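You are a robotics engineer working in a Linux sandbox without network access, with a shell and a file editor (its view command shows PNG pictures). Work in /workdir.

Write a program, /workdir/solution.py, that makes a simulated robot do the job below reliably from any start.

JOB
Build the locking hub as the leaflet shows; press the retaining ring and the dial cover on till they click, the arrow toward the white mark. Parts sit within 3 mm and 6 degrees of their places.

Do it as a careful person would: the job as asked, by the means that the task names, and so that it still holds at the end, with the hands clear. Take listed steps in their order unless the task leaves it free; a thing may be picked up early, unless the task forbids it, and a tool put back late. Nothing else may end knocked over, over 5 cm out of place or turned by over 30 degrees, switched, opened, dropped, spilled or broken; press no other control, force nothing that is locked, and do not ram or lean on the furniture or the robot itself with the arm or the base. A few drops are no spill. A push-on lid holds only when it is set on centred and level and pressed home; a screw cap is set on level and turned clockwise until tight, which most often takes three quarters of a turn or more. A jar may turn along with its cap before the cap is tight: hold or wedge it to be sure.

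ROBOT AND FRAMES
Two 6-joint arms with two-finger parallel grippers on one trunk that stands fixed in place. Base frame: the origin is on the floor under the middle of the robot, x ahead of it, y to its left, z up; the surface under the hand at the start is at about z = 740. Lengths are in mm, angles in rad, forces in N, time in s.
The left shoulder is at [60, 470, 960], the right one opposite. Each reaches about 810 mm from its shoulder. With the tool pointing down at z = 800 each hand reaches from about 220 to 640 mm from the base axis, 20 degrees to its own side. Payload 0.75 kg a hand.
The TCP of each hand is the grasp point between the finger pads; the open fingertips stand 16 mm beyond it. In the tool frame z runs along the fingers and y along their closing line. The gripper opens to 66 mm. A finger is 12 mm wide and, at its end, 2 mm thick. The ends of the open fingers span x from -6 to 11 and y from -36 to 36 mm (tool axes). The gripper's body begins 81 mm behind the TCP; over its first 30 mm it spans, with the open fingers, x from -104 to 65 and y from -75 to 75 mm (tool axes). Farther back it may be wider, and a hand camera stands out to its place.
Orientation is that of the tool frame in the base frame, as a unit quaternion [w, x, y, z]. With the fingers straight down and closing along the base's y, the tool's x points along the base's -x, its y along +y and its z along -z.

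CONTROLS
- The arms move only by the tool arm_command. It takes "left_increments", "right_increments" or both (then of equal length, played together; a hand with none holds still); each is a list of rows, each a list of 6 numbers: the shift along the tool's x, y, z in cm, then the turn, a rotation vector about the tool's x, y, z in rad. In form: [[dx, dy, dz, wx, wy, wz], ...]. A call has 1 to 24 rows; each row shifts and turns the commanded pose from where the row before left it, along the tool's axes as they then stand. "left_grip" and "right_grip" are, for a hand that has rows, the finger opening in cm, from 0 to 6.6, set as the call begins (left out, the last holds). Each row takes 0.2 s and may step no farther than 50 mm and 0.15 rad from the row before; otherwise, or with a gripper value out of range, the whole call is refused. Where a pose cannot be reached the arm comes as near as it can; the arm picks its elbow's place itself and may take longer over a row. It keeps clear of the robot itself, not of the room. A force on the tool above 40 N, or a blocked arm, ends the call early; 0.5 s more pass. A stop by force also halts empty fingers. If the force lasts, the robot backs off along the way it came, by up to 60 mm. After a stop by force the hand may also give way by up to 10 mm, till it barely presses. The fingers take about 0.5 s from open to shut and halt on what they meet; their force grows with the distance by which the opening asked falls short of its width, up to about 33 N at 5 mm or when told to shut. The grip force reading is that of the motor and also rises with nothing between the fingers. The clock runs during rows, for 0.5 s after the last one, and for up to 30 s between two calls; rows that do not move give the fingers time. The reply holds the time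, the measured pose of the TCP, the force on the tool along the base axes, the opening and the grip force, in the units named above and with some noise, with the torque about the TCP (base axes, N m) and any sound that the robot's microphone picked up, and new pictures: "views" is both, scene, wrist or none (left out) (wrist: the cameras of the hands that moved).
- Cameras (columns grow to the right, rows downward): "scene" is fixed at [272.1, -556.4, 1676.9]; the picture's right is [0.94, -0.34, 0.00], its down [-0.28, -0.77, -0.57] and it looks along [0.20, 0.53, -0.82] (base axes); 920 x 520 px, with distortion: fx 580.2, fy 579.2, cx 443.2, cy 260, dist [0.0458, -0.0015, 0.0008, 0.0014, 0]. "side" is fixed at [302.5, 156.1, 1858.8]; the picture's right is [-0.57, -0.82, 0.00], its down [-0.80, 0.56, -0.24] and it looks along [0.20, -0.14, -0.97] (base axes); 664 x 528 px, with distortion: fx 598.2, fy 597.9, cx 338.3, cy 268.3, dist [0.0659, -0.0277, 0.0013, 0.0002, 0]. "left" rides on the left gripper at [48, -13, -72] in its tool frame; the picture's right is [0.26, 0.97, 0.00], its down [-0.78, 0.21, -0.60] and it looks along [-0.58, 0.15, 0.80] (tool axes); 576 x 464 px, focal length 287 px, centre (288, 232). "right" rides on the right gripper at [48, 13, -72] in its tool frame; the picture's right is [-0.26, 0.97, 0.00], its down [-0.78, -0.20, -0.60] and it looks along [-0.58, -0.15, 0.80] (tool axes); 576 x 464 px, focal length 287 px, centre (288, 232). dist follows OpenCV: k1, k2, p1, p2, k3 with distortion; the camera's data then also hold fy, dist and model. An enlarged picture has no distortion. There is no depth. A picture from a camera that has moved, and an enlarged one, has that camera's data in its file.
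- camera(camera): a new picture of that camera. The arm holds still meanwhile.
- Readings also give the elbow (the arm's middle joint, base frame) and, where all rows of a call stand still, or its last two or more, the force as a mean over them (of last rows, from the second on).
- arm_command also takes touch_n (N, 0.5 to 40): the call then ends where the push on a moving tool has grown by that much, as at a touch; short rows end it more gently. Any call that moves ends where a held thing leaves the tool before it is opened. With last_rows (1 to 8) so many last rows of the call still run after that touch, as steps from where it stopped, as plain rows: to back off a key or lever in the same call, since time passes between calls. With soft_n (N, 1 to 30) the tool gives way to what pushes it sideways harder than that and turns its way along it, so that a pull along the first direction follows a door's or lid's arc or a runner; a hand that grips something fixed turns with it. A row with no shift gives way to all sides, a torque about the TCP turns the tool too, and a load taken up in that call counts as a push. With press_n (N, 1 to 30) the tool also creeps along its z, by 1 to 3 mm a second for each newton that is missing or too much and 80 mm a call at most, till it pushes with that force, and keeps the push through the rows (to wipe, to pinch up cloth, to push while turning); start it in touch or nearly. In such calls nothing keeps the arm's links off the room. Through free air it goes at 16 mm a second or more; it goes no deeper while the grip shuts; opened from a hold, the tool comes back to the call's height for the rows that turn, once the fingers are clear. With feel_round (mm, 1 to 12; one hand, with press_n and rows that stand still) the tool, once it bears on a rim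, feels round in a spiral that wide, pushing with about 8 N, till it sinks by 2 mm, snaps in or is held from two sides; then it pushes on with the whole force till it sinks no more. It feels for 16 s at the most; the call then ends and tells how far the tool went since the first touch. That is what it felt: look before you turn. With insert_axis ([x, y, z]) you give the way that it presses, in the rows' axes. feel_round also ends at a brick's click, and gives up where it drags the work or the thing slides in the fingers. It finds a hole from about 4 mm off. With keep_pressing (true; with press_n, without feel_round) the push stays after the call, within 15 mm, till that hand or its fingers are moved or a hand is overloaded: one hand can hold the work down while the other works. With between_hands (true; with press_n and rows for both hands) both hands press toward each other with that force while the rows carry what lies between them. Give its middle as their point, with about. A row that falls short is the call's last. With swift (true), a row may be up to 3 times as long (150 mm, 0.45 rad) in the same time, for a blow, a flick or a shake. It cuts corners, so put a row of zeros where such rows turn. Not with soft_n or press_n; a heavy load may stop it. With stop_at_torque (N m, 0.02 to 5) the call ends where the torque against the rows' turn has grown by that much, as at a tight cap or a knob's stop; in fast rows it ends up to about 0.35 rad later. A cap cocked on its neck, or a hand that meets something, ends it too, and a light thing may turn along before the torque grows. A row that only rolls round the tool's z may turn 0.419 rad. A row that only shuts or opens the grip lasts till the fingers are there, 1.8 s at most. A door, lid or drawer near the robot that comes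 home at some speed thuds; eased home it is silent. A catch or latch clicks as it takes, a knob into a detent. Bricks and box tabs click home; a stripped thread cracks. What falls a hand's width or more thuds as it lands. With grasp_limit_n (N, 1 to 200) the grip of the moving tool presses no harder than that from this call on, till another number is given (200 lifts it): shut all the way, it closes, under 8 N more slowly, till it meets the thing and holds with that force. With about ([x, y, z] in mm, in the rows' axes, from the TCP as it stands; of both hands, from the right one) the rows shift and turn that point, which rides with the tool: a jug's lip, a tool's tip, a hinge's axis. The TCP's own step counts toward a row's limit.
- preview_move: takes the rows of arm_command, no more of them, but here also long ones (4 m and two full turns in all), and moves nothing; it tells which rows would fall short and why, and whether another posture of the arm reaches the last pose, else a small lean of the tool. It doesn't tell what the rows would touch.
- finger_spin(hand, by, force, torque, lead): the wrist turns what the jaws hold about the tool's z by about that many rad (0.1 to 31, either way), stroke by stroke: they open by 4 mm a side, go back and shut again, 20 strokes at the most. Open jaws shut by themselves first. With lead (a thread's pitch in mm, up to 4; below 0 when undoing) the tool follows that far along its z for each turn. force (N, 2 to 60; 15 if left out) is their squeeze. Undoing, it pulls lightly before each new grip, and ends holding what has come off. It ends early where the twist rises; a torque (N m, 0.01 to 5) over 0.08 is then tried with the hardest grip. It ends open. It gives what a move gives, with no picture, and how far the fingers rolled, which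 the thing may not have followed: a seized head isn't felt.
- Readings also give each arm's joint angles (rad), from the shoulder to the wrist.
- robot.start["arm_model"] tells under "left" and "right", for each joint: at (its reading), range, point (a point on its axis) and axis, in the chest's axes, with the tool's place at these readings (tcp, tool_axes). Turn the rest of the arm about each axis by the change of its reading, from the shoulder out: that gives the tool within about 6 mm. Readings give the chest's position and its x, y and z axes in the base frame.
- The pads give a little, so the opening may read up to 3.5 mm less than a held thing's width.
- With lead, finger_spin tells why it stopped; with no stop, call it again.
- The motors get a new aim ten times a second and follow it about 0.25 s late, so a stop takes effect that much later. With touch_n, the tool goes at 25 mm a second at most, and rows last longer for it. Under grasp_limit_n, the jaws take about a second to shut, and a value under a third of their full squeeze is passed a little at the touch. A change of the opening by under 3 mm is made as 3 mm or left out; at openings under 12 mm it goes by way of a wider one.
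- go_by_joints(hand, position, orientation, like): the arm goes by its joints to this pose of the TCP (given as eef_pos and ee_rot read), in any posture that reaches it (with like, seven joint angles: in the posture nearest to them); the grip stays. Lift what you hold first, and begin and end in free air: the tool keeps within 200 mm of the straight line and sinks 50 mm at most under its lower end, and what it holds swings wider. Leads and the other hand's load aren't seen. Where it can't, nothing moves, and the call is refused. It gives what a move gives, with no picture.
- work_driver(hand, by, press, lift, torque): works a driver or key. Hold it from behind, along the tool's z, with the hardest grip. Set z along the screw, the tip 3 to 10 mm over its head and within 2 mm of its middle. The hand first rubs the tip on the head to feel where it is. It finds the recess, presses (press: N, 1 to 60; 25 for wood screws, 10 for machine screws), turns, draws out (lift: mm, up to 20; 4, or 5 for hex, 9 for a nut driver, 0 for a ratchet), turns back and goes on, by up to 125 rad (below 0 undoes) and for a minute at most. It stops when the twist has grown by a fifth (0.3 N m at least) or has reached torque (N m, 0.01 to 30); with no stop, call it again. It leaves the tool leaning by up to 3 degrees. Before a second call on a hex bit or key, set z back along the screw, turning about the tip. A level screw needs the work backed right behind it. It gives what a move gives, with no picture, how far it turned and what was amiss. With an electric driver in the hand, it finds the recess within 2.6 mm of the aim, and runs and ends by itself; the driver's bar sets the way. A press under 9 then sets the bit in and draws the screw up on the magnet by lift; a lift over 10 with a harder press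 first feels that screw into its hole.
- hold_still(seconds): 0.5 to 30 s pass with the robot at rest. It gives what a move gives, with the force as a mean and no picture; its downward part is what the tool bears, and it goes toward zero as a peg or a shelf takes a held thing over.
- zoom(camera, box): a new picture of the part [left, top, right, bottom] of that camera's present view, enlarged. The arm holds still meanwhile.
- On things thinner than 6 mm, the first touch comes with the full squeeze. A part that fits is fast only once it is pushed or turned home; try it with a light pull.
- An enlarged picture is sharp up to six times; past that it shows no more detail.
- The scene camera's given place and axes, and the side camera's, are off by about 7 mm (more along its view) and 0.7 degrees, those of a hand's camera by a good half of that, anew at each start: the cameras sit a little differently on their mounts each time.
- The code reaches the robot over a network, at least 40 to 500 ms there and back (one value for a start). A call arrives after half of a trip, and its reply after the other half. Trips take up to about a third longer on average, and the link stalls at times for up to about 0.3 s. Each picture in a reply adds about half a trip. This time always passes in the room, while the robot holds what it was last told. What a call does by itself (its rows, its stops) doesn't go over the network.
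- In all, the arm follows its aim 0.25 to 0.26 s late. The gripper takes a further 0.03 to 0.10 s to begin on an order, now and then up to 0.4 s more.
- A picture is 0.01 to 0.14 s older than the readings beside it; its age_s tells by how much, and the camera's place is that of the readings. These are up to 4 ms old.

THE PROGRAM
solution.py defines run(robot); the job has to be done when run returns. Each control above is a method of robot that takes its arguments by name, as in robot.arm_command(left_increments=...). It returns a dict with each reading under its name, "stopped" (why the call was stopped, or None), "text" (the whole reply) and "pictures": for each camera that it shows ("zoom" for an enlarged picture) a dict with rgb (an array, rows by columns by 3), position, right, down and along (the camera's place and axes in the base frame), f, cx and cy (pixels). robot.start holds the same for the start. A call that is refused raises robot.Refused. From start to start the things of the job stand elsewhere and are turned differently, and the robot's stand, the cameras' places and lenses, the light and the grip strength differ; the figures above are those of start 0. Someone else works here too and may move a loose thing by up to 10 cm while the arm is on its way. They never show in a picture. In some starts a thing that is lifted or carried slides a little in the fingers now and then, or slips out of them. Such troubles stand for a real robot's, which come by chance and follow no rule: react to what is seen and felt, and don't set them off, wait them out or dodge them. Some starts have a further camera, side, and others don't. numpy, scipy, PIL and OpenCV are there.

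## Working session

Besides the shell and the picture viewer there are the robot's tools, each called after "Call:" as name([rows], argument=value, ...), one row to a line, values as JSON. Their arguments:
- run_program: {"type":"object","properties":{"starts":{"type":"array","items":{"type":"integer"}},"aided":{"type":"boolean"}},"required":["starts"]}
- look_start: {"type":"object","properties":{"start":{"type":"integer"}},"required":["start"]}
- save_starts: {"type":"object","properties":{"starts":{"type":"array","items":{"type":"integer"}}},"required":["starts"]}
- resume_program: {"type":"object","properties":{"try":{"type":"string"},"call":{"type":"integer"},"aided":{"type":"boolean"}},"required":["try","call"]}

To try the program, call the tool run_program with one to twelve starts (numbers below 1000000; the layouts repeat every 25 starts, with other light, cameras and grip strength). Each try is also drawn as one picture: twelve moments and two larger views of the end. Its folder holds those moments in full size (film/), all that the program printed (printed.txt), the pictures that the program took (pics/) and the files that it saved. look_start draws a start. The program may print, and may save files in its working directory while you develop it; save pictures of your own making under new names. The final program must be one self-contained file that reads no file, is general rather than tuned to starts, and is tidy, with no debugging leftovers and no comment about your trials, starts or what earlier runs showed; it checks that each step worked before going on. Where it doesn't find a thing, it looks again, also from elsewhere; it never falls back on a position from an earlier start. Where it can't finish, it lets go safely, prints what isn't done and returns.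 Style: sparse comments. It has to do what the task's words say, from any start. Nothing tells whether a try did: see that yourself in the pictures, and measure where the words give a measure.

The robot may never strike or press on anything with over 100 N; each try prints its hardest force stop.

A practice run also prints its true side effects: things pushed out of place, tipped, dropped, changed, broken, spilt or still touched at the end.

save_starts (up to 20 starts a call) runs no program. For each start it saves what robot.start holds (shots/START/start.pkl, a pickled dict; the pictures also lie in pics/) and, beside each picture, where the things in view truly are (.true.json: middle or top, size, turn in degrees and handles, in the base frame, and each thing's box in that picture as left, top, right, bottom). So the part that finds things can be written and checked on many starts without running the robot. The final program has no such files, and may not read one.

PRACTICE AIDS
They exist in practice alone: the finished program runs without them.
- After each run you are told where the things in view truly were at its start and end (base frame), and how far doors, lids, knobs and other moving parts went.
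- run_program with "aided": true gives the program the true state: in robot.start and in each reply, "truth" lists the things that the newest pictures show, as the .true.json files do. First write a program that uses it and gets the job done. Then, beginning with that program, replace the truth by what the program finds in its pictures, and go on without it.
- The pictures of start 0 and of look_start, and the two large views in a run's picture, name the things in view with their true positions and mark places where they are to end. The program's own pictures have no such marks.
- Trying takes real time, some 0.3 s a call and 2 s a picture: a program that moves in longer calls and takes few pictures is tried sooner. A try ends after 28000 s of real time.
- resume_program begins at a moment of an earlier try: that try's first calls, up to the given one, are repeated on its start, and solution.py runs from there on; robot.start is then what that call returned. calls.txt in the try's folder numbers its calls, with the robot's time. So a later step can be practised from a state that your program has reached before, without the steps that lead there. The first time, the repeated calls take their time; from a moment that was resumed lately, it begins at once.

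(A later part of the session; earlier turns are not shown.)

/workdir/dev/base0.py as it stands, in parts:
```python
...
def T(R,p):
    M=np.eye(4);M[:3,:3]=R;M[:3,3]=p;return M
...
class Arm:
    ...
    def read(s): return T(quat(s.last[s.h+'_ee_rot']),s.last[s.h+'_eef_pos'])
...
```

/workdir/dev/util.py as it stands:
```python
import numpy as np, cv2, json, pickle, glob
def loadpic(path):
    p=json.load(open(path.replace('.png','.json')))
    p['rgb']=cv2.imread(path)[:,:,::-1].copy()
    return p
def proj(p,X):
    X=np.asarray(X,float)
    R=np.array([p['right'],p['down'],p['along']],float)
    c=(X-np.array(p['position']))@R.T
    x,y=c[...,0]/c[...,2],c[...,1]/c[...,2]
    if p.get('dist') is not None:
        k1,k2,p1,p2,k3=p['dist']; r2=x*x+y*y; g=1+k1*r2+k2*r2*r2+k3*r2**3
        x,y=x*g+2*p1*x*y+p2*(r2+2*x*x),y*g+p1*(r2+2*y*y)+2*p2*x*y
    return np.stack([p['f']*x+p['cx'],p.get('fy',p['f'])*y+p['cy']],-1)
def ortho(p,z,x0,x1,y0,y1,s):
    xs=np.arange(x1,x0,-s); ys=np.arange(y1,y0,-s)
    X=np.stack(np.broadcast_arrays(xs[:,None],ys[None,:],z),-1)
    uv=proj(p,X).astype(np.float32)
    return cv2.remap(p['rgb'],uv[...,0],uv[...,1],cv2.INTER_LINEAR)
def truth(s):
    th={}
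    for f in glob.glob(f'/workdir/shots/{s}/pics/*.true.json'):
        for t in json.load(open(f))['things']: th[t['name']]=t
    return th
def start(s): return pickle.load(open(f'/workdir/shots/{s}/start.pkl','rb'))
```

View /workdir/pics/m.png

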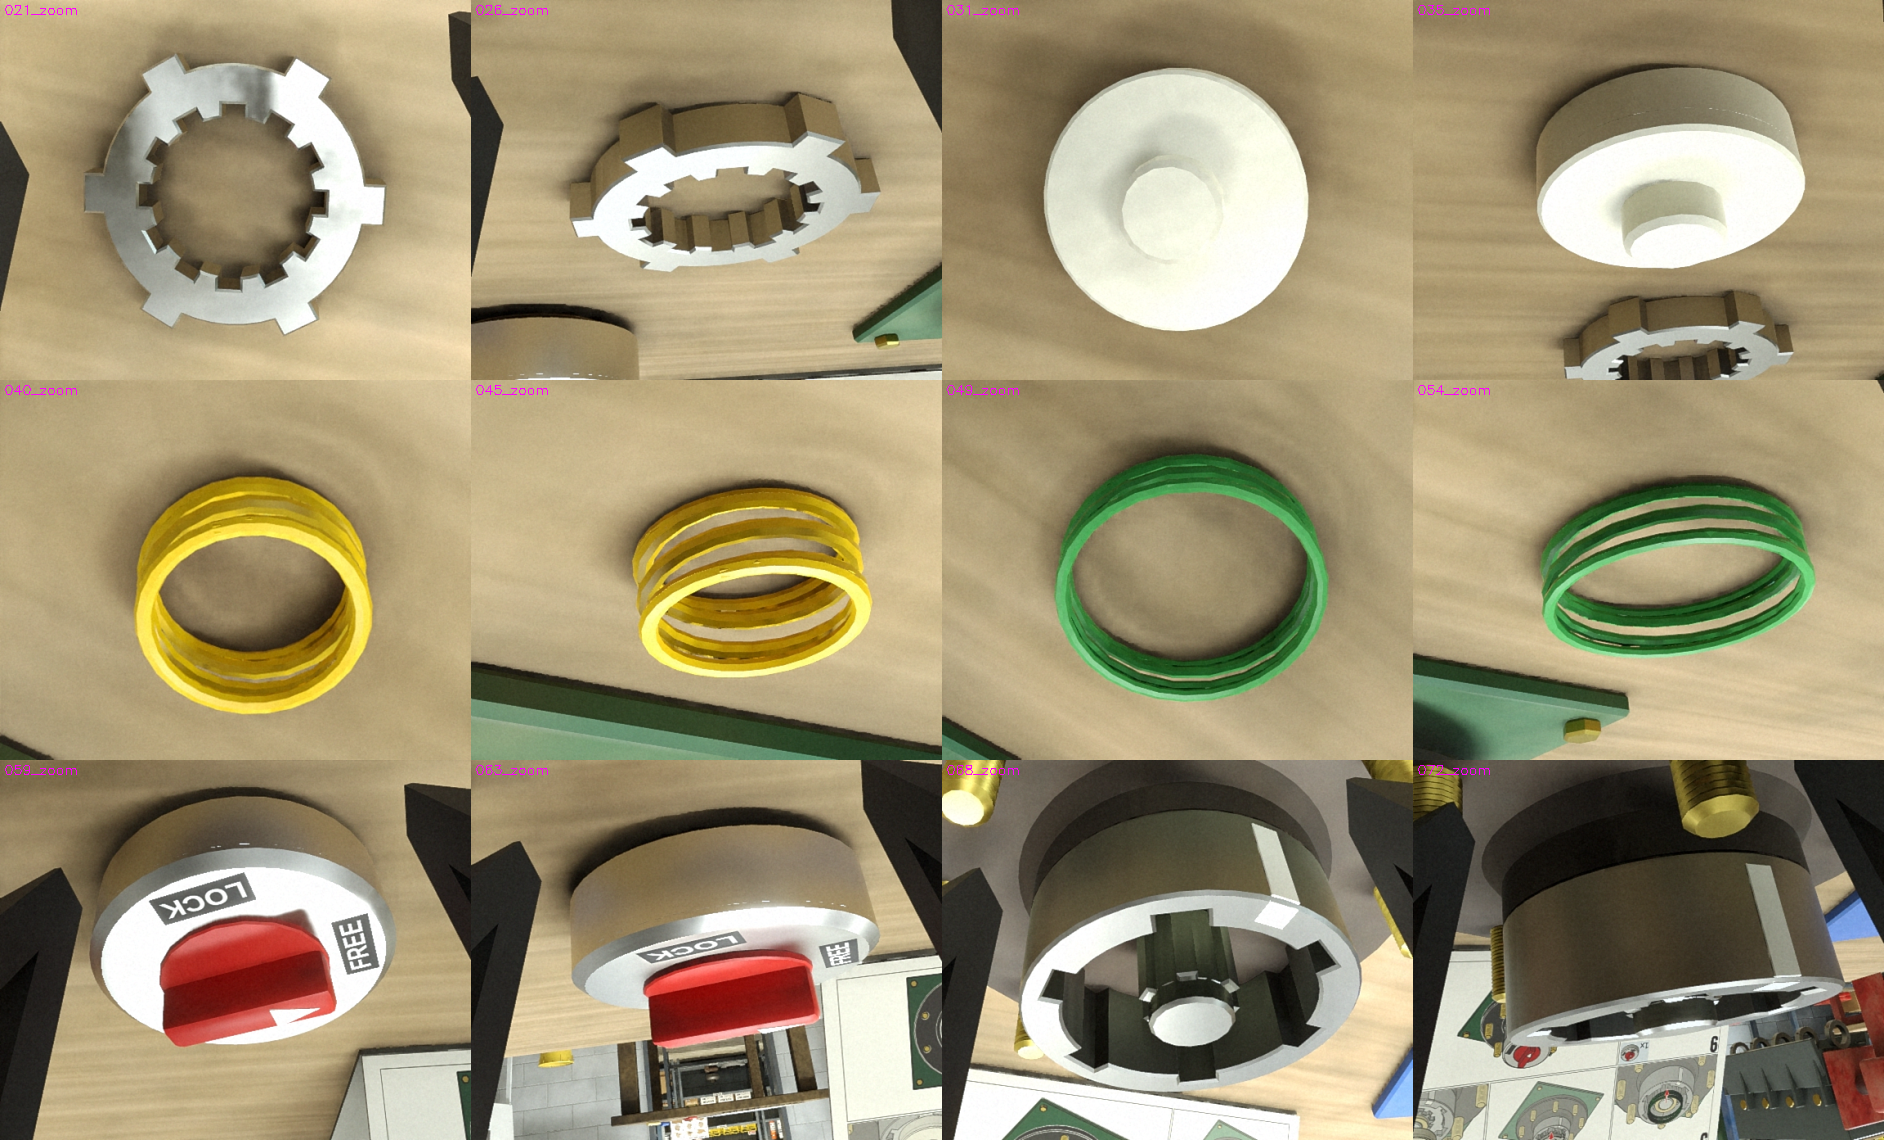

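View /workdir/pics/m2.png

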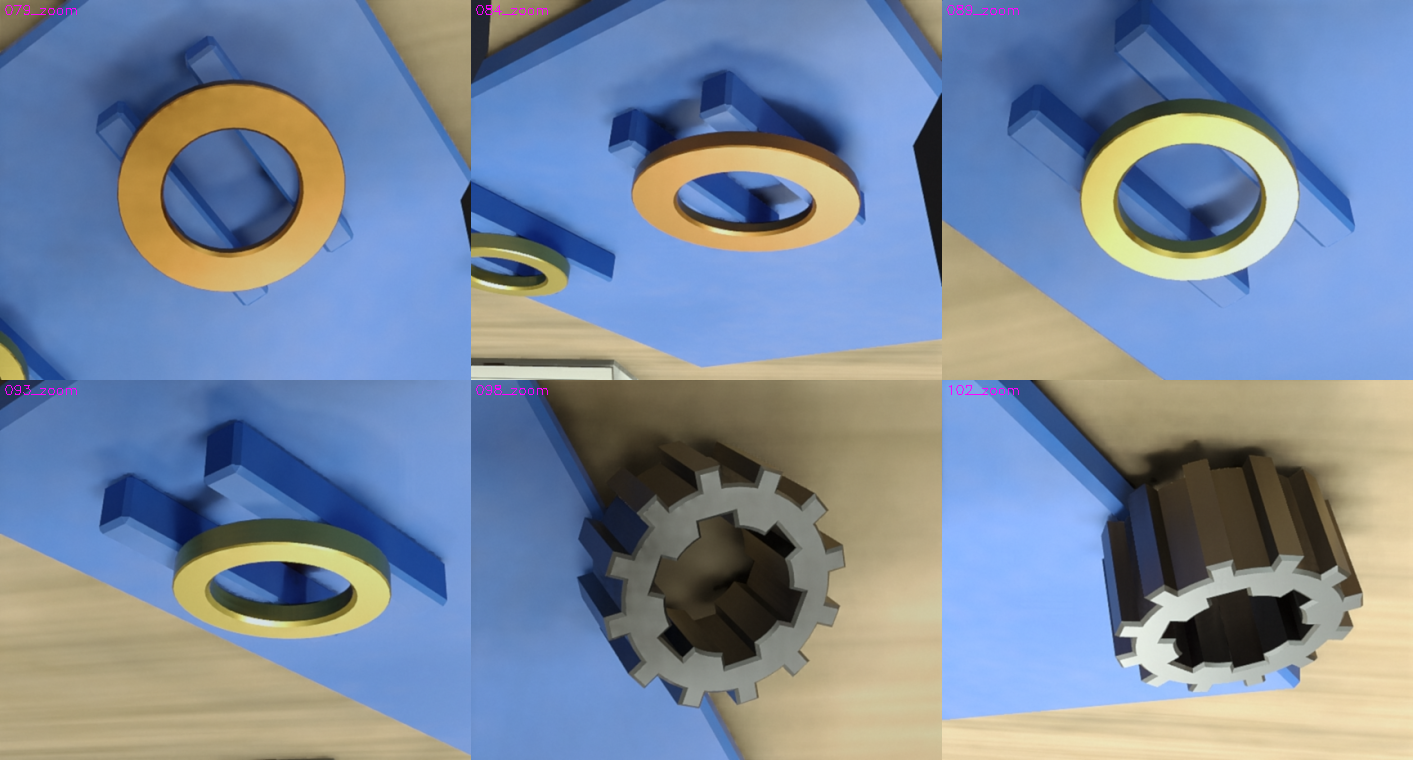

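```bash
cd /workdir
cat > dev/m1.py <<'EOF'
from util import *
from scipy.optimize import least_squares
from scipy.spatial.transform import Rotation as Rot
from scipy.ndimage import map_coordinates, gaussian_filter
np.set_printoptions(precision=2,suppress=True,linewidth=150)
def circ(r,z,n=96,c=(0,0)):
    a=np.arange(n)*2*np.pi/n
    return np.c_[c[0]+r*np.cos(a),c[1]+r*np.sin(a),np.full(n,z)],np.c_[-np.sin(a),np.cos(a),0*a]
def cog(r0,r1,w,n,z,ph=0):
    P=[];D=[]
    for k in range(n):
        a=ph+2*np.pi*k/n; R=np.array([[np.cos(a),-np.sin(a),0],[np.sin(a),np.cos(a),0],[0,0,1]])
        h=np.arcsin(w/2/r0); x0=r0*np.cos(h)
        p=[[r1,y*w,z] for y in(-.25,0,.25)]+[[x0+(r1-x0)*t,s*w/2,z] for s in(-1,1) for t in(.3,.5,.7)]
        d=[[0,1,0]]*3+[[1,0,0]]*6
        m=48//n
        for t in (np.arange(m)+.7)/(m+.4):
            b=h+(2*np.pi/n-2*h)*t; p.append([r0*np.cos(b),r0*np.sin(b),z]); d.append([-np.sin(b),np.cos(b),0])
        P.append(np.array(p)@R.T);D.append(np.array(d)@R.T)
    return np.vstack(P),np.vstack(D)
def cat(*e): return np.vstack([a[0] for a in e]),np.vstack([a[1] for a in e])
def pose(x): return Rot.from_rotvec([x[3],x[4],0]).as_matrix()@Rot.from_rotvec([0,0,x[5]]).as_matrix(),x[:3]
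def pts(pic,model,x):
    P,D=model(x[6:]);R,t=pose(x)
    uv=proj(pic,P@R.T+t);tv=proj(pic,(P+.1*D)@R.T+t)-uv;tv/=np.linalg.norm(tv,axis=1)[:,None]
    return uv,tv[:,::-1]*[1,-1]
def fit(pic,model,x,free,ranges):
    im=pic['rgb'].astype(np.float32)
    for L in ranges:
        s=gaussian_filter(im,(max(.6,L/8),max(.6,L/8),0))
        uv,n=pts(pic,model,x);o=np.linspace(-L,L,41)
        S=uv[:,None]+o[None,:,None]*n[:,None]
        pr=np.stack([map_coordinates(s[...,c],[S[...,1]-.5,S[...,0]-.5],order=1,mode='nearest') for c in range(3)],-1)
        g=np.linalg.norm(np.gradient(pr,axis=1),axis=2)/(o[1]-o[0])
        k=(g*np.exp(-(o/L)**2)).argmax(1); w=np.sqrt(np.minimum(g[np.arange(len(k)),k],10)/10); tg=uv+o[k][:,None]*n
        def res(y):
            z=x.copy();z[free]=y
            return np.r_[w*((pts(pic,model,z)[0]-tg)*n).sum(1),1e-2*(y-x[free])]
        r=least_squares(res,x[free],loss='cauchy',f_scale=max(.4,L/8));x=x.copy();x[free]=r.x
    return x,np.median(abs(r.fun))
def from_ellipse(pic,pp,r,z0):
    e=cv2.fitEllipse(np.array(pp,np.float32)) if len(pp)>=5 else None
    R=np.array([pic['right'],pic['down'],pic['along']]);pp=np.array(pp,float)
    rays=np.c_[(pp-[pic['cx'],pic['cy']])/pic['f'],np.ones(len(pp))]@R
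    C=np.array(pic['position'])
    def res(x):
        Rm,t=pose(np.r_[x,0]);n=Rm[:,2];X=C+rays*(((t-C)@n)/(rays@n))[:,None]
        return np.r_[np.linalg.norm(X-t,axis=1)-r,x[3:]*.5]
    X=C+rays*((z0-C[2])/rays[:,2])[:,None]
    return np.r_[least_squares(res,np.r_[X.mean(0),0,0]).x,0]
def rect(pic,x,half,s=0.12,z=0):
    R,t=pose(x);g=np.arange(-half,half,s)
    X=np.stack(np.broadcast_arrays(g[None,:],-g[:,None],z),-1)@R.T+t
    uv=(proj(pic,X)-.5).astype(np.float32)
    return cv2.remap(pic['rgb'],uv[...,0],uv[...,1],cv2.INTER_CUBIC)
def draw(pic,model,x,k=1.4):
    im=cv2.resize(pic['rgb'][:,:,::-1],None,fx=k,fy=k,interpolation=cv2.INTER_CUBIC)
    for u in pts(pic,model,x)[0]: cv2.circle(im,tuple(((u*k-.5)*16).astype(int)),12,(255,0,255),-1,cv2.LINE_AA,4)
    return im
def Z(n): return loadpic(f'/workdir/runs/006_start0/pics/{n:03d}_zoom.png')
def mp(pp,col,row): return (np.array(pp,float)-[471*col,380*row])*464/380
def yawscan(pic,model,x,per):
    g=cv2.GaussianBlur(pic['rgb'].astype(np.float32),(0,0),2);best=(-1,0)
    for a in np.linspace(0,per,40):
        y=x.copy();y[5]=a;uv,n=pts(pic,model,y)
        f=lambda u:np.stack([map_coordinates(g[...,c],[u[:,1],u[:,0]],order=1) for c in range(3)],-1)
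        sc=np.sqrt(np.linalg.norm(f(uv+2*n)-f(uv-2*n),axis=1)).mean();best=max(best,(sc,a))
    x=x.copy();x[5]=best[1];return x
if __name__=='__main__':
    out=[]
    jobs=[(21,mp([(232,63),(105,220),(110,160),(235,325),(358,160),(356,240)],0,0),36.5,752,lambda d:cat(cog(d[0],d[1],d[2],6,0),cog(d[3],d[4],d[5],12,0)),[36.5,42.2,11.2,22.7,27,7],1,6),
     (98,mp([(738,487),(622,600),(720,693),(830,585),(660,512),(790,660)],1,1),21.7,775,lambda d:cat(cog(d[0],d[1],d[2],12,0),cog(d[3],d[4],d[5],6,0)),[21.7,25.2,4.5,13,17,8],1,6),
     (79,mp([(118,190),(232,84),(345,180),(232,291),(150,115)],0,0),27,764,lambda d:cat(circ(d[0],0),circ(d[1],0)),[27,16.7],0,0),
     (89,mp([(1081,198),(1190,113),(1298,193),(1190,280),(1115,137)],2,0),20,765,lambda d:cat(circ(d[0],0),circ(d[1],0)),[20,13.7],0,0),
     (31,mp([(1045,200),(1178,68),(1308,200),(1178,330),(1085,106)],2,0),31,756,lambda d:cat(circ(d[0],0),circ(d[1],10)),[31,11],0,0),
     (68,mp([(1022,1000),(1190,890),(1362,975),(1190,1091),(1080,918),(1300,1062)],2,2),50,815,lambda d:cat(circ(d[0],0),cog(d[1],d[2],d[3],6,0)),[50,38,44,13.5],0,6)]
    for n,pp,r,z,model,d,fix,sym in jobs:
        pic=Z(n);x=np.r_[from_ellipse(pic,pp,r,z),d]
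        if sym:x=yawscan(pic,model,x,2*np.pi/sym)
        fr=[0,1,2,3,4]+([5] if sym else [])
        x,e=fit(pic,model,x,fr,[8,6]);x,e=fit(pic,model,x,fr+[6+i for i in range(len(d)) if i!=fix],[8,6,4,3,2,2])
        print(n,x[:3],np.degrees(x[3:6]),x[6:],e);out.append(draw(pic,model,x,1.1));np.save(f'/workdir/dev/x{n}.npy',x)
    cv2.imwrite('/workdir/pics/m.png',np.vstack([np.hstack(out[:3]),np.hstack(out[3:])]))
EOF
cd dev; python3 m1.py
```

```text
21 [ 499.31 -266.05  752.49] [-2.4  -1.59 40.14] [36.97 42.2  11.09 23.09 26.66  7.16] 0.2876706058937464
98 [573.06 367.18 773.3 ] [-15.1   -7.21  12.94] [21.57 25.2   4.78 13.04 15.68  7.1 ] 0.22415133257529335
79 [539.85 274.01 761.73] [-2.19  0.6   0.  ] [27.   17.11] 0.09531018360421872
89 [579.49 194.49 763.37] [-2.5   1.11  0.  ] [20.   14.12] 0.09107110599815993
31 [ 381.92 -300.96  756.78] [-2.06 -2.33  0.  ] [31.   11.21] 0.22005665143112096
68 [558.37 -47.97 830.72] [ 0.12 -0.94 30.36] [50.   37.89 43.38 12.83] 0.18562699101079402
```

View /workdir/pics/m.png

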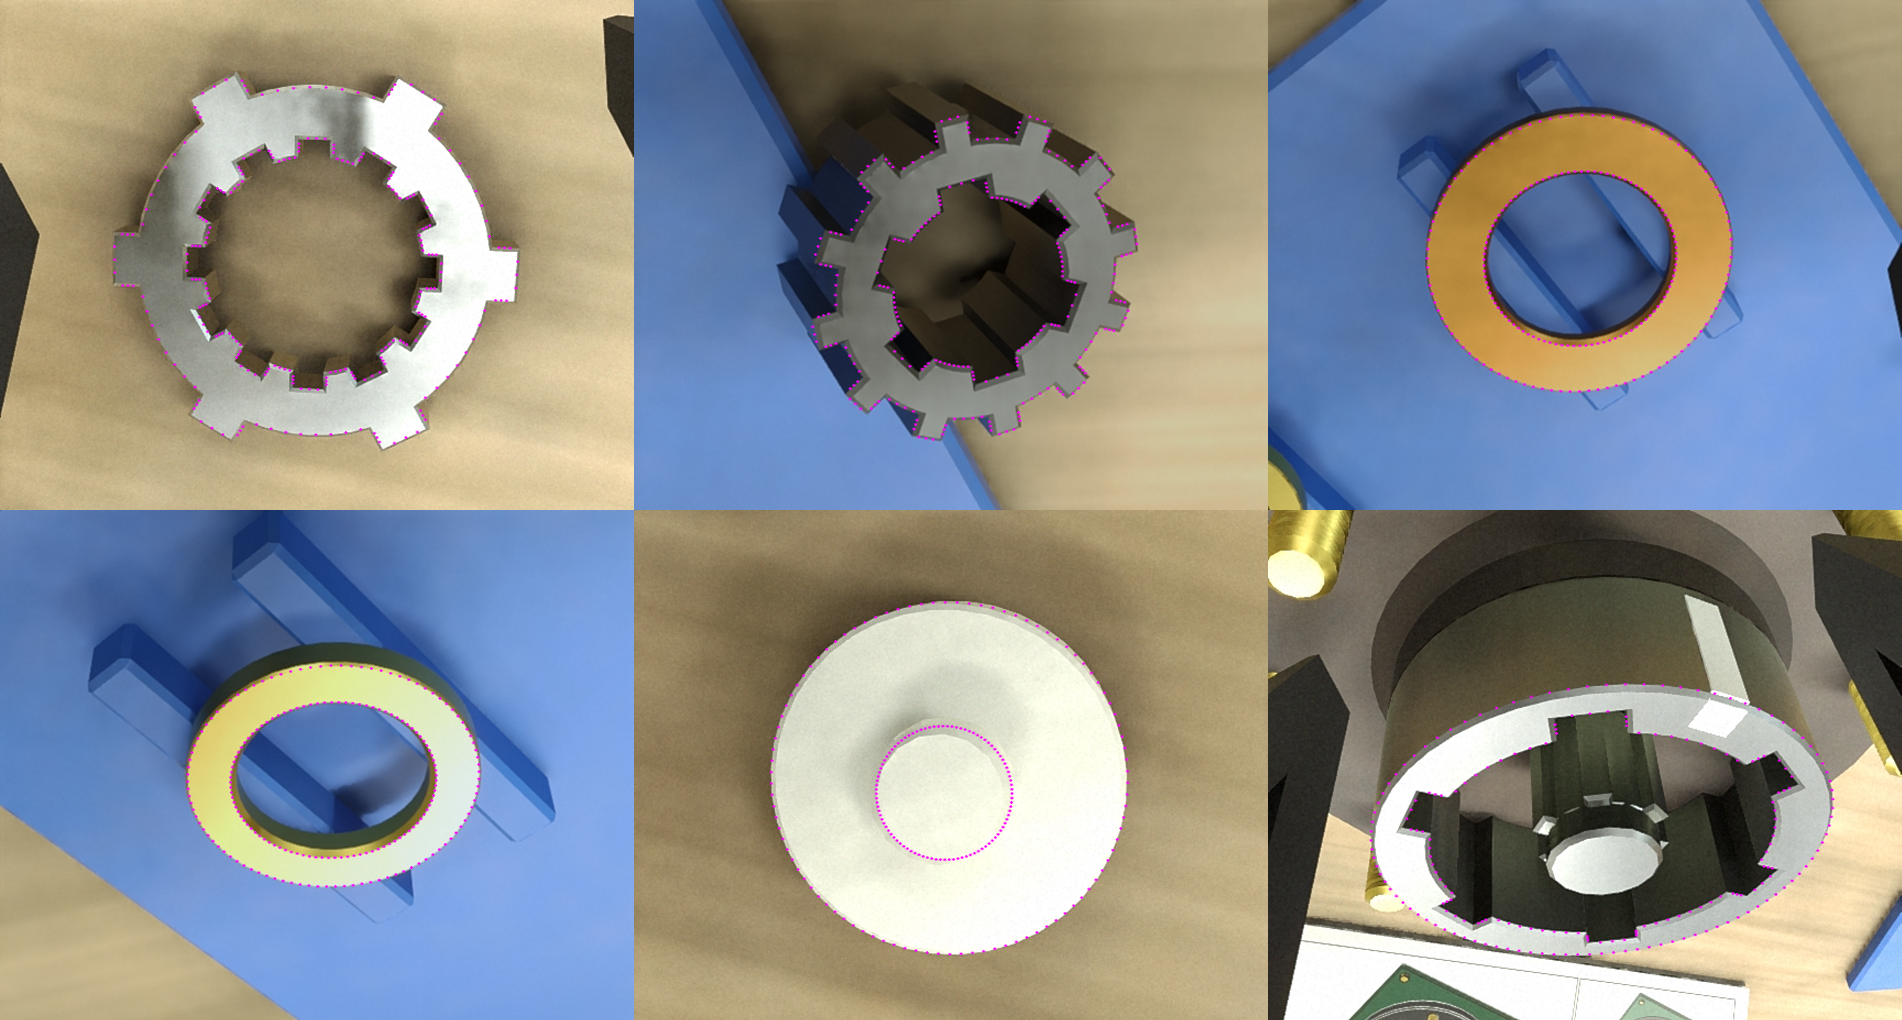

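```bash
cd /workdir/dev; cat > m2.py <<'EOF'
from m1 import *
rim=lambda d:cat(circ(50,-.8),cog(37.9,43.4,12.8,6,0,np.pi/6))
P={}
def rimfit(f,pp):
    pic=loadpic('/workdir/runs/'+f);x=from_ellipse(pic,pp,50,830)
    x=yawscan(pic,rim,x,np.pi/3); x[5]=(x[5]+np.pi/6)%(np.pi/3)-np.pi/6
    x,e=fit(pic,rim,x,[0,1,2,3,4,5],[6,4,3,2,2]);print(f,x[:3],np.degrees(x[3:]),e);return pic,x
A=rimfit('002_start0/pics/009_zoom.png',[(340,119),(196,255),(484,255),(340,394),(238,160),(442,352)])
B=rimfit('002_start0/pics/011_zoom.png',[(462,74),(354,163),(569,163),(462,254),(385,102),(540,226)])
C=rimfit('006_start0/pics/068_zoom.png',mp([(1022,1000),(1190,890),(1362,975),(1190,1091),(1080,918),(1300,1062)],2,2))
def ray(V,uv):
    pic,x=V;R,t=pose(x);Rc=np.array([pic['right'],pic['down'],pic['along']])
    d=np.r_[(np.array(uv)-[pic['cx'],pic['cy']])/pic['f'],1]@Rc
    return R.T@(np.array(pic['position'])-t),R.T@d/np.linalg.norm(d)
def tri(*o):
    M=0;b=0
    for V,uv in o:
        c,d=ray(V,uv);Q=np.eye(3)-np.outer(d,d);M=M+Q;b=b+Q@c
    X=np.linalg.solve(M,b);return X,np.hypot(*X[:2]).round(2),np.degrees(np.arctan2(X[1],X[0])).round(1)
print('shaft',tri((A,(339,251)),(B,(462,156))))
for a,b in [((286,62),(575,94)),((458,89),(630,195)),((562,224),(587,299)),((537,391),(458,340)),((393,494),(332,288)),((214,463),(285,181)),((113,323),(339,84)),((143,158),(457,49))]:
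    pass
SA=[(286,62),(458,89),(562,224),(537,391),(393,494),(214,463),(113,323),(143,158)]
SB=[(575,94),(630,195),(587,299),(458,340),(332,288),(285,181),(339,84),(457,49)]
for k in range(8):
    r=np.array([np.r_[tri((A,SA[i]),(B,SB[(i+k)%8]))[0]] for i in range(8)])
    if r[:,2].std()<3: print(np.c_[r,np.hypot(r[:,0],r[:,1]),np.degrees(np.arctan2(r[:,1],r[:,0]))])
def onz(V,uv,z):
    c,d=ray(V,uv);return c+d*(z-c[2])/d[2]
def onr(V,uv,r):
    c,d=ray(V,uv);a=d[:2]@d[:2];b=c[:2]@d[:2];q=c[:2]@c[:2]-r*r;return c+d*(-b-np.sqrt(b*b-a*q))/a
for z in(-84,-82,-80): print(z,[onz(B,u,z)[:2] for u in[(179,152),(326,503),(736,366),(557,38)]])
print('barrel bottom',onr(B,(462,291),50),'mark',onr(B,(362,228),50))
for z in(-56,-60,-64): print(z,'flange',[onz(B,u,z)[:2] for u in[(252,230),(656,235),(455,405),(455,66)]])
for z in(-48,-52,-56): print(z,'boss',[onz(B,u,z)[:2] for u in[(337,228),(571,228),(455,321)]])
ims=[]
for z in (0,-4,-8,-32,-36,-40):
    o=rect(*A,55,.25,z)[:,:,::-1].copy()
    for r in (12,15,38): cv2.circle(o,(220,220),int(r*4),(255,0,255),1)
    ims.append(o)
cv2.imwrite('../pics/m.png',np.vstack([np.hstack(ims[:3]),np.hstack(ims[3:])]))
np.save('xC.npy',C[1])
# side profile of shaft in the oblique view
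c,_=ray(C,(288,232));u=np.array([c[0],c[1],0]);u/=np.linalg.norm(u);v=np.cross([0,0,1],u);print('cam',c)
cv2.imwrite('../pics/m2.png',cv2.resize(C[0]['rgb'][170:420,210:410,::-1],None,fx=3.5,fy=3.5,interpolation=cv2.INTER_CUBIC))
EOF
python3 m2.py
```

```text
002_start0/pics/009_zoom.png [560.24 -53.51 819.82] [-0.13  0.19  0.32] 0.18730290216639092
002_start0/pics/011_zoom.png [558.94 -40.94 829.03] [-0.25 -1.22 -1.41] 0.3461628922924553
006_start0/pics/068_zoom.png [558.54 -47.74 831.  ] [ 0.48 -1.65  0.39] 0.3251751498936156
shaft (array([0.19, 0.3 , 2.82]), np.float64(0.36), np.float64(57.7))
[[  74.8   -30.74  -22.73   80.87  -22.34]
 [  32.23  -75.68  -23.89   82.26  -66.93]
 [ -30.59  -75.84  -24.39   81.77 -111.97]
 [ -75.14  -31.69  -23.52   81.55 -157.13]
 [ -76.08   31.33  -23.61   82.28  157.62]
 [ -31.92   75.95  -22.95   82.38  112.8 ]
 [  29.92   75.92  -21.97   81.6    68.49]
 [  74.33   32.11  -23.1    80.97   23.37]]
-84 [array([-108.59,  104.79]), array([-103.73, -105.17]), array([ 104.72, -102.4 ]), array([101.59, 107.6 ])]
-82 [array([-108.9 ,  103.44]), array([-104.05, -106.07]), array([ 103.95, -103.31]), array([100.82, 106.24])]
-80 [array([-109.22,  102.09]), array([-104.38, -106.97]), array([ 103.18, -104.21]), array([100.06, 104.89])]
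barrel bottom [-16.37 -47.24 -34.09] mark [-49.85  -3.93 -26.39]
-56 flange [array([-93.44,  30.34]), array([ 88.94, -37.26]), array([-35.91, -90.95]), array([35.25, 89.52])]
-60 flange [array([-92.73,  32.79]), array([ 90.46, -35.11]), array([-34.94, -89.03]), array([36.53, 92.23])]
-64 flange [array([-92.01,  35.25]), array([ 91.98, -32.95]), array([-33.97, -87.12]), array([37.81, 94.94])]
-48 boss [array([-56.07,  12.91]), array([ 49.38, -24.43]), array([-21.68, -53.77])]
-52 boss [array([-55.18,  15.3 ]), array([ 50.74, -22.2 ]), array([-20.64, -51.67])]
-56 boss [array([-54.29,  17.7 ]), array([ 52.1 , -19.97]), array([-19.59, -49.58])]
cam [-115.82  -68.73   91.93]
```

View /workdir/pics/m2.png

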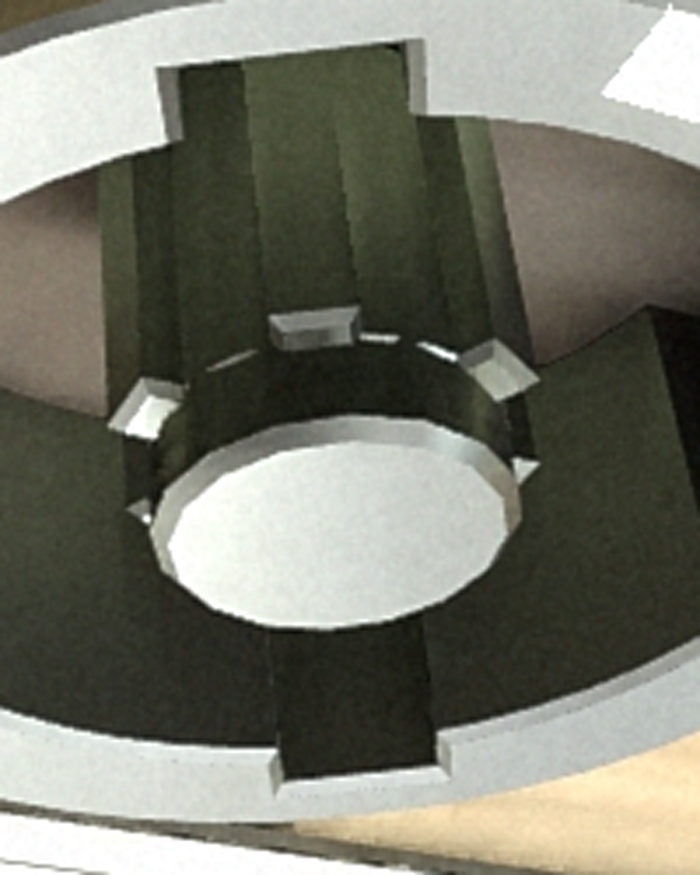

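```bash
cd /workdir/dev; cat > m3.py <<'EOF'
from m1 import *
exec(open('m2.py').read().split("print('shaft'")[0].split("C=rimfit")[0].split("A=rimfit")[0])
def ray(V,uv):
    pic,x=V;R,t=pose(x);Rc=np.array([pic['right'],pic['down'],pic['along']])
    d=np.r_[(np.array(uv)-[pic['cx'],pic['cy']])/pic['f'],1]@Rc
    return R.T@(np.array(pic['position'])-t),R.T@d/np.linalg.norm(d)
def onz(V,uv,z):
    c,d=ray(V,uv);return c+d*(z-c[2])/d[2]
def onr(V,uv,r,far=False):
    c,d=ray(V,uv);a=d[:2]@d[:2];b=c[:2]@d[:2];q=c[:2]@c[:2]-r*r;return c+d*(-b+(1 if far else -1)*np.sqrt(b*b-a*q))/a
pic=Z(68);x=np.load('xC.npy')
hub=lambda d:cat(circ(d[0],-d[1]),cog(d[2],d[3],d[4],6,0,np.pi/6))
x=np.r_[x,50,.8,37.9,43.4,12.8];x,e=fit(pic,hub,x,[0,1,2,3,4,5,7,8,9,10],[3,2,2,1.5]);print('rim',x,e)
sh=lambda d:circ(d[0],d[1]); y=np.r_[x[:6],11,2.5]; y,e=fit(pic,sh,y,[6,7],[4,2,2]);print('shaft top',y[6:],e)
C=(pic,x[:6]);cr=lambda u:np.array(u)/3.5+[210,170]
for z in(-3,-4,-5,-6): print(z,[(round(np.hypot(*p[:2]),2),round(np.degrees(np.arctan2(p[1],p[0])),1)) for p in [onz(C,cr(u),z) for u in[(270,316),(360,306),(108,426),(140,378),(500,338),(540,378)]]])
print('shaft chamfer lower',onr(C,cr((340,416)),12),'floor far',onr(C,cr((60,402)),37.6,True),onr(C,cr((600,333)),37.6,True))
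out=[]
# cover
for n,pp in [(59,mp([(100,945),(240,868),(385,935),(140,895),(340,885),(350,995),(150,1018)],0,2))]:
    pic=Z(n);x=from_ellipse(pic,pp,47,772);m=lambda d:cat(circ(d[0],0),circ(50,-d[1]))
    x,e=fit(pic,m,np.r_[x,47,3],[0,1,2,3,4],[6,4]);x,e=fit(pic,m,x,[0,1,2,3,4,6,7],[4,3,2]);print('cover',x,e);V=(pic,x[:6])
    print(' bottom',onr(V,mp((240,796),0,2),50))
    for z in (0,2,4,6): print(' disc',z,[np.hypot(*onz(V,mp(u,0,2),z)[:2]).round(1) for u in[(240,918),(161,975),(300,925),(190,935)]])
    for z in (16,18,20,22): print(' bar',z,[onz(V,mp(u,0,2),z)[:2] for u in[(165,1028),(178,1046),(333,987),(335,1011),(319,1010),(271,1012),(281,1029)]])
    out.append(draw(pic,m,x,1.1)); out.append(cv2.resize(rect(pic,x,55,.2,20)[:,:,::-1],(510,510)))
pic=Z(35);x=from_ellipse(pic,mp([(1540,205),(1670,130),(1803,175),(1590,150),(1760,235),(1590,260),(1760,140)],3,0),30,756)
m=lambda d:cat(circ(d[0],0),circ(31,-d[1]));x,e=fit(pic,m,np.r_[x,30,1],[0,1,2,3,4],[4,3,2]);x,e=fit(pic,m,x,[0,1,2,3,4,6,7],[2,2]);print('cup',x,e);V=(pic,x[:6])
print(' bottom',onr(V,mp((1660,68),3,0),31),'knob',[onr(V,mp(u,3,0),11) for u in[(1672,180),(1675,214),(1676,223)]],[onz(V,mp(u,3,0),0) for u in [(1672,180),(1622,205),(1724,200)]])
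out.append(draw(pic,m,x,1.1))
for n,pp,r,d in[(45,mp([(641,628),(755,565),(870,603),(755,674),(690,580),(820,570)],1,1),14.7,12.4),(54,mp([(1543,610),(1680,538),(1813,574),(1680,655),(1600,560),(1760,540)],3,1),31.2,28.7)]:
    pic=Z(n);x=from_ellipse(pic,pp,r,752);m=lambda d:cat(circ(d[0],0),circ(d[1],0))
    x,e=fit(pic,m,np.r_[x,r,d],[0,1,2,3,4],[4,3]);x,e=fit(pic,m,x,[0,1,2,3,4,7],[3,2]);print(n,x,e);out.append(draw(pic,m,x,1.1))
out=[cv2.resize(o,(int(o.shape[1]*.85),430)) for o in out]
a=np.hstack(out[:3]);b=np.hstack(out[3:]);cv2.imwrite('../pics/m.png',np.vstack([a,np.pad(b,((0,0),(0,a.shape[1]-b.shape[1]),(0,0)))]))
# fingertips over starts
ims=[]
for h in('right','left'):
    row=[]
    for s in range(8):
        im=start(s)['pictures'][h]['rgb'][130:260,160:420,::-1].copy()
        row.append(im)
    ims+= [np.hstack(row[:4]),np.hstack(row[4:])]
cv2.imwrite('../pics/m2.png',cv2.resize(np.vstack(ims),None,fx=1.3,fy=1.3))
EOF
python3 m3.py
```

```text
rim [558.39 -47.96 830.64   0.    -0.02   0.01  50.    -0.13  37.88  43.37  12.87] 0.09398698003379682
shaft top [11.42  2.16] 0.29620211695192955
-3 [(np.float64(16.25), np.float64(-139.7)), (np.float64(16.28), np.float64(-160.7)), (np.float64(15.98), np.float64(-81.2)), (np.float64(16.23), np.float64(-101.8)), (np.float64(16.35), np.float64(161.8)), (np.float64(16.06), np.float64(141.5))]
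-4 [(np.float64(15.0), np.float64(-138.7)), (np.float64(15.03), np.float64(-161.7)), (np.float64(15.67), np.float64(-76.2)), (np.float64(15.46), np.float64(-97.9)), (np.float64(15.61), np.float64(157.8)), (np.float64(15.77), np.float64(136.5))]
-5 [(np.float64(13.75), np.float64(-137.6)), (np.float64(13.8), np.float64(-163.0)), (np.float64(15.49), np.float64(-71.1)), (np.float64(14.77), np.float64(-93.5)), (np.float64(14.96), np.float64(153.4)), (np.float64(15.6), np.float64(131.5))]
-6 [(np.float64(12.5), np.float64(-136.3)), (np.float64(12.56), np.float64(-164.6)), (np.float64(15.42), np.float64(-66.0)), (np.float64(14.18), np.float64(-88.8)), (np.float64(14.39), np.float64(148.6)), (np.float64(15.56), np.float64(126.3))]
shaft chamfer lower [-10.81  -5.2    2.67] floor far [ 37.3   -4.76 -31.86] [ 11.62  35.76 -31.48]
cover [ 651.82 -323.02  773.12   -0.02    0.04    0.     46.29    3.43] 0.3362440436439178
 bottom [-50.     0.67 -26.14]
 disc 0 [np.float64(26.1), np.float64(27.8), np.float64(27.1), np.float64(25.5)]
 disc 2 [np.float64(28.4), np.float64(27.4), np.float64(28.7), np.float64(27.4)]
 disc 4 [np.float64(30.8), np.float64(27.4), np.float64(30.5), np.float64(29.3)]
 disc 6 [np.float64(33.2), np.float64(27.7), np.float64(32.4), np.float64(31.4)]
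 bar 16 [array([  8.09, -26.96]), array([ 21.49, -23.98]), array([-10.25,  25.57]), array([ 4.43, 28.37]), array([ 3.09, 22.97]), array([2.31, 7.4 ]), array([14.23, 11.39])]
 bar 18 [array([  4.41, -26.52]), array([ 17.48, -23.61]), array([-13.47,  24.71]), array([ 0.85, 27.44]), array([-0.47, 22.17]), array([-1.23,  6.99]), array([10.39, 10.88])]
 bar 20 [array([  0.73, -26.08]), array([ 13.46, -23.25]), array([-16.7 ,  23.84]), array([-2.74, 26.5 ]), array([-4.02, 21.37]), array([-4.76,  6.57]), array([ 6.56, 10.37])]
 bar 22 [array([ -2.95, -25.64]), array([  9.45, -22.88]), array([-19.92,  22.98]), array([-6.33, 25.57]), array([-7.58, 20.57]), array([-8.3 ,  6.16]), array([2.73, 9.85])]
cup [ 377.47 -296.58  760.22    0.01   -0.01    0.     29.94    0.9 ] 0.19657423702490498
 bottom [-29.55  -9.37 -15.94] knob [array([-10.59,  -2.99,  -0.89]), array([-10.49,  -3.3 ,   7.79]), array([-10.48,  -3.33,  10.02])] [array([-11.88,  -3.47,   0.  ]), array([ -0.57, -12.07,   0.  ]), array([-5.19, 10.97,  0.  ])]
45 [407.73 -83.83 755.64   0.01  -0.01   0.    14.7   12.8 ] 0.10767946096450673
54 [371.61   1.18 755.67  -0.01  -0.01   0.    31.2   28.91] 0.32992862428351355
```

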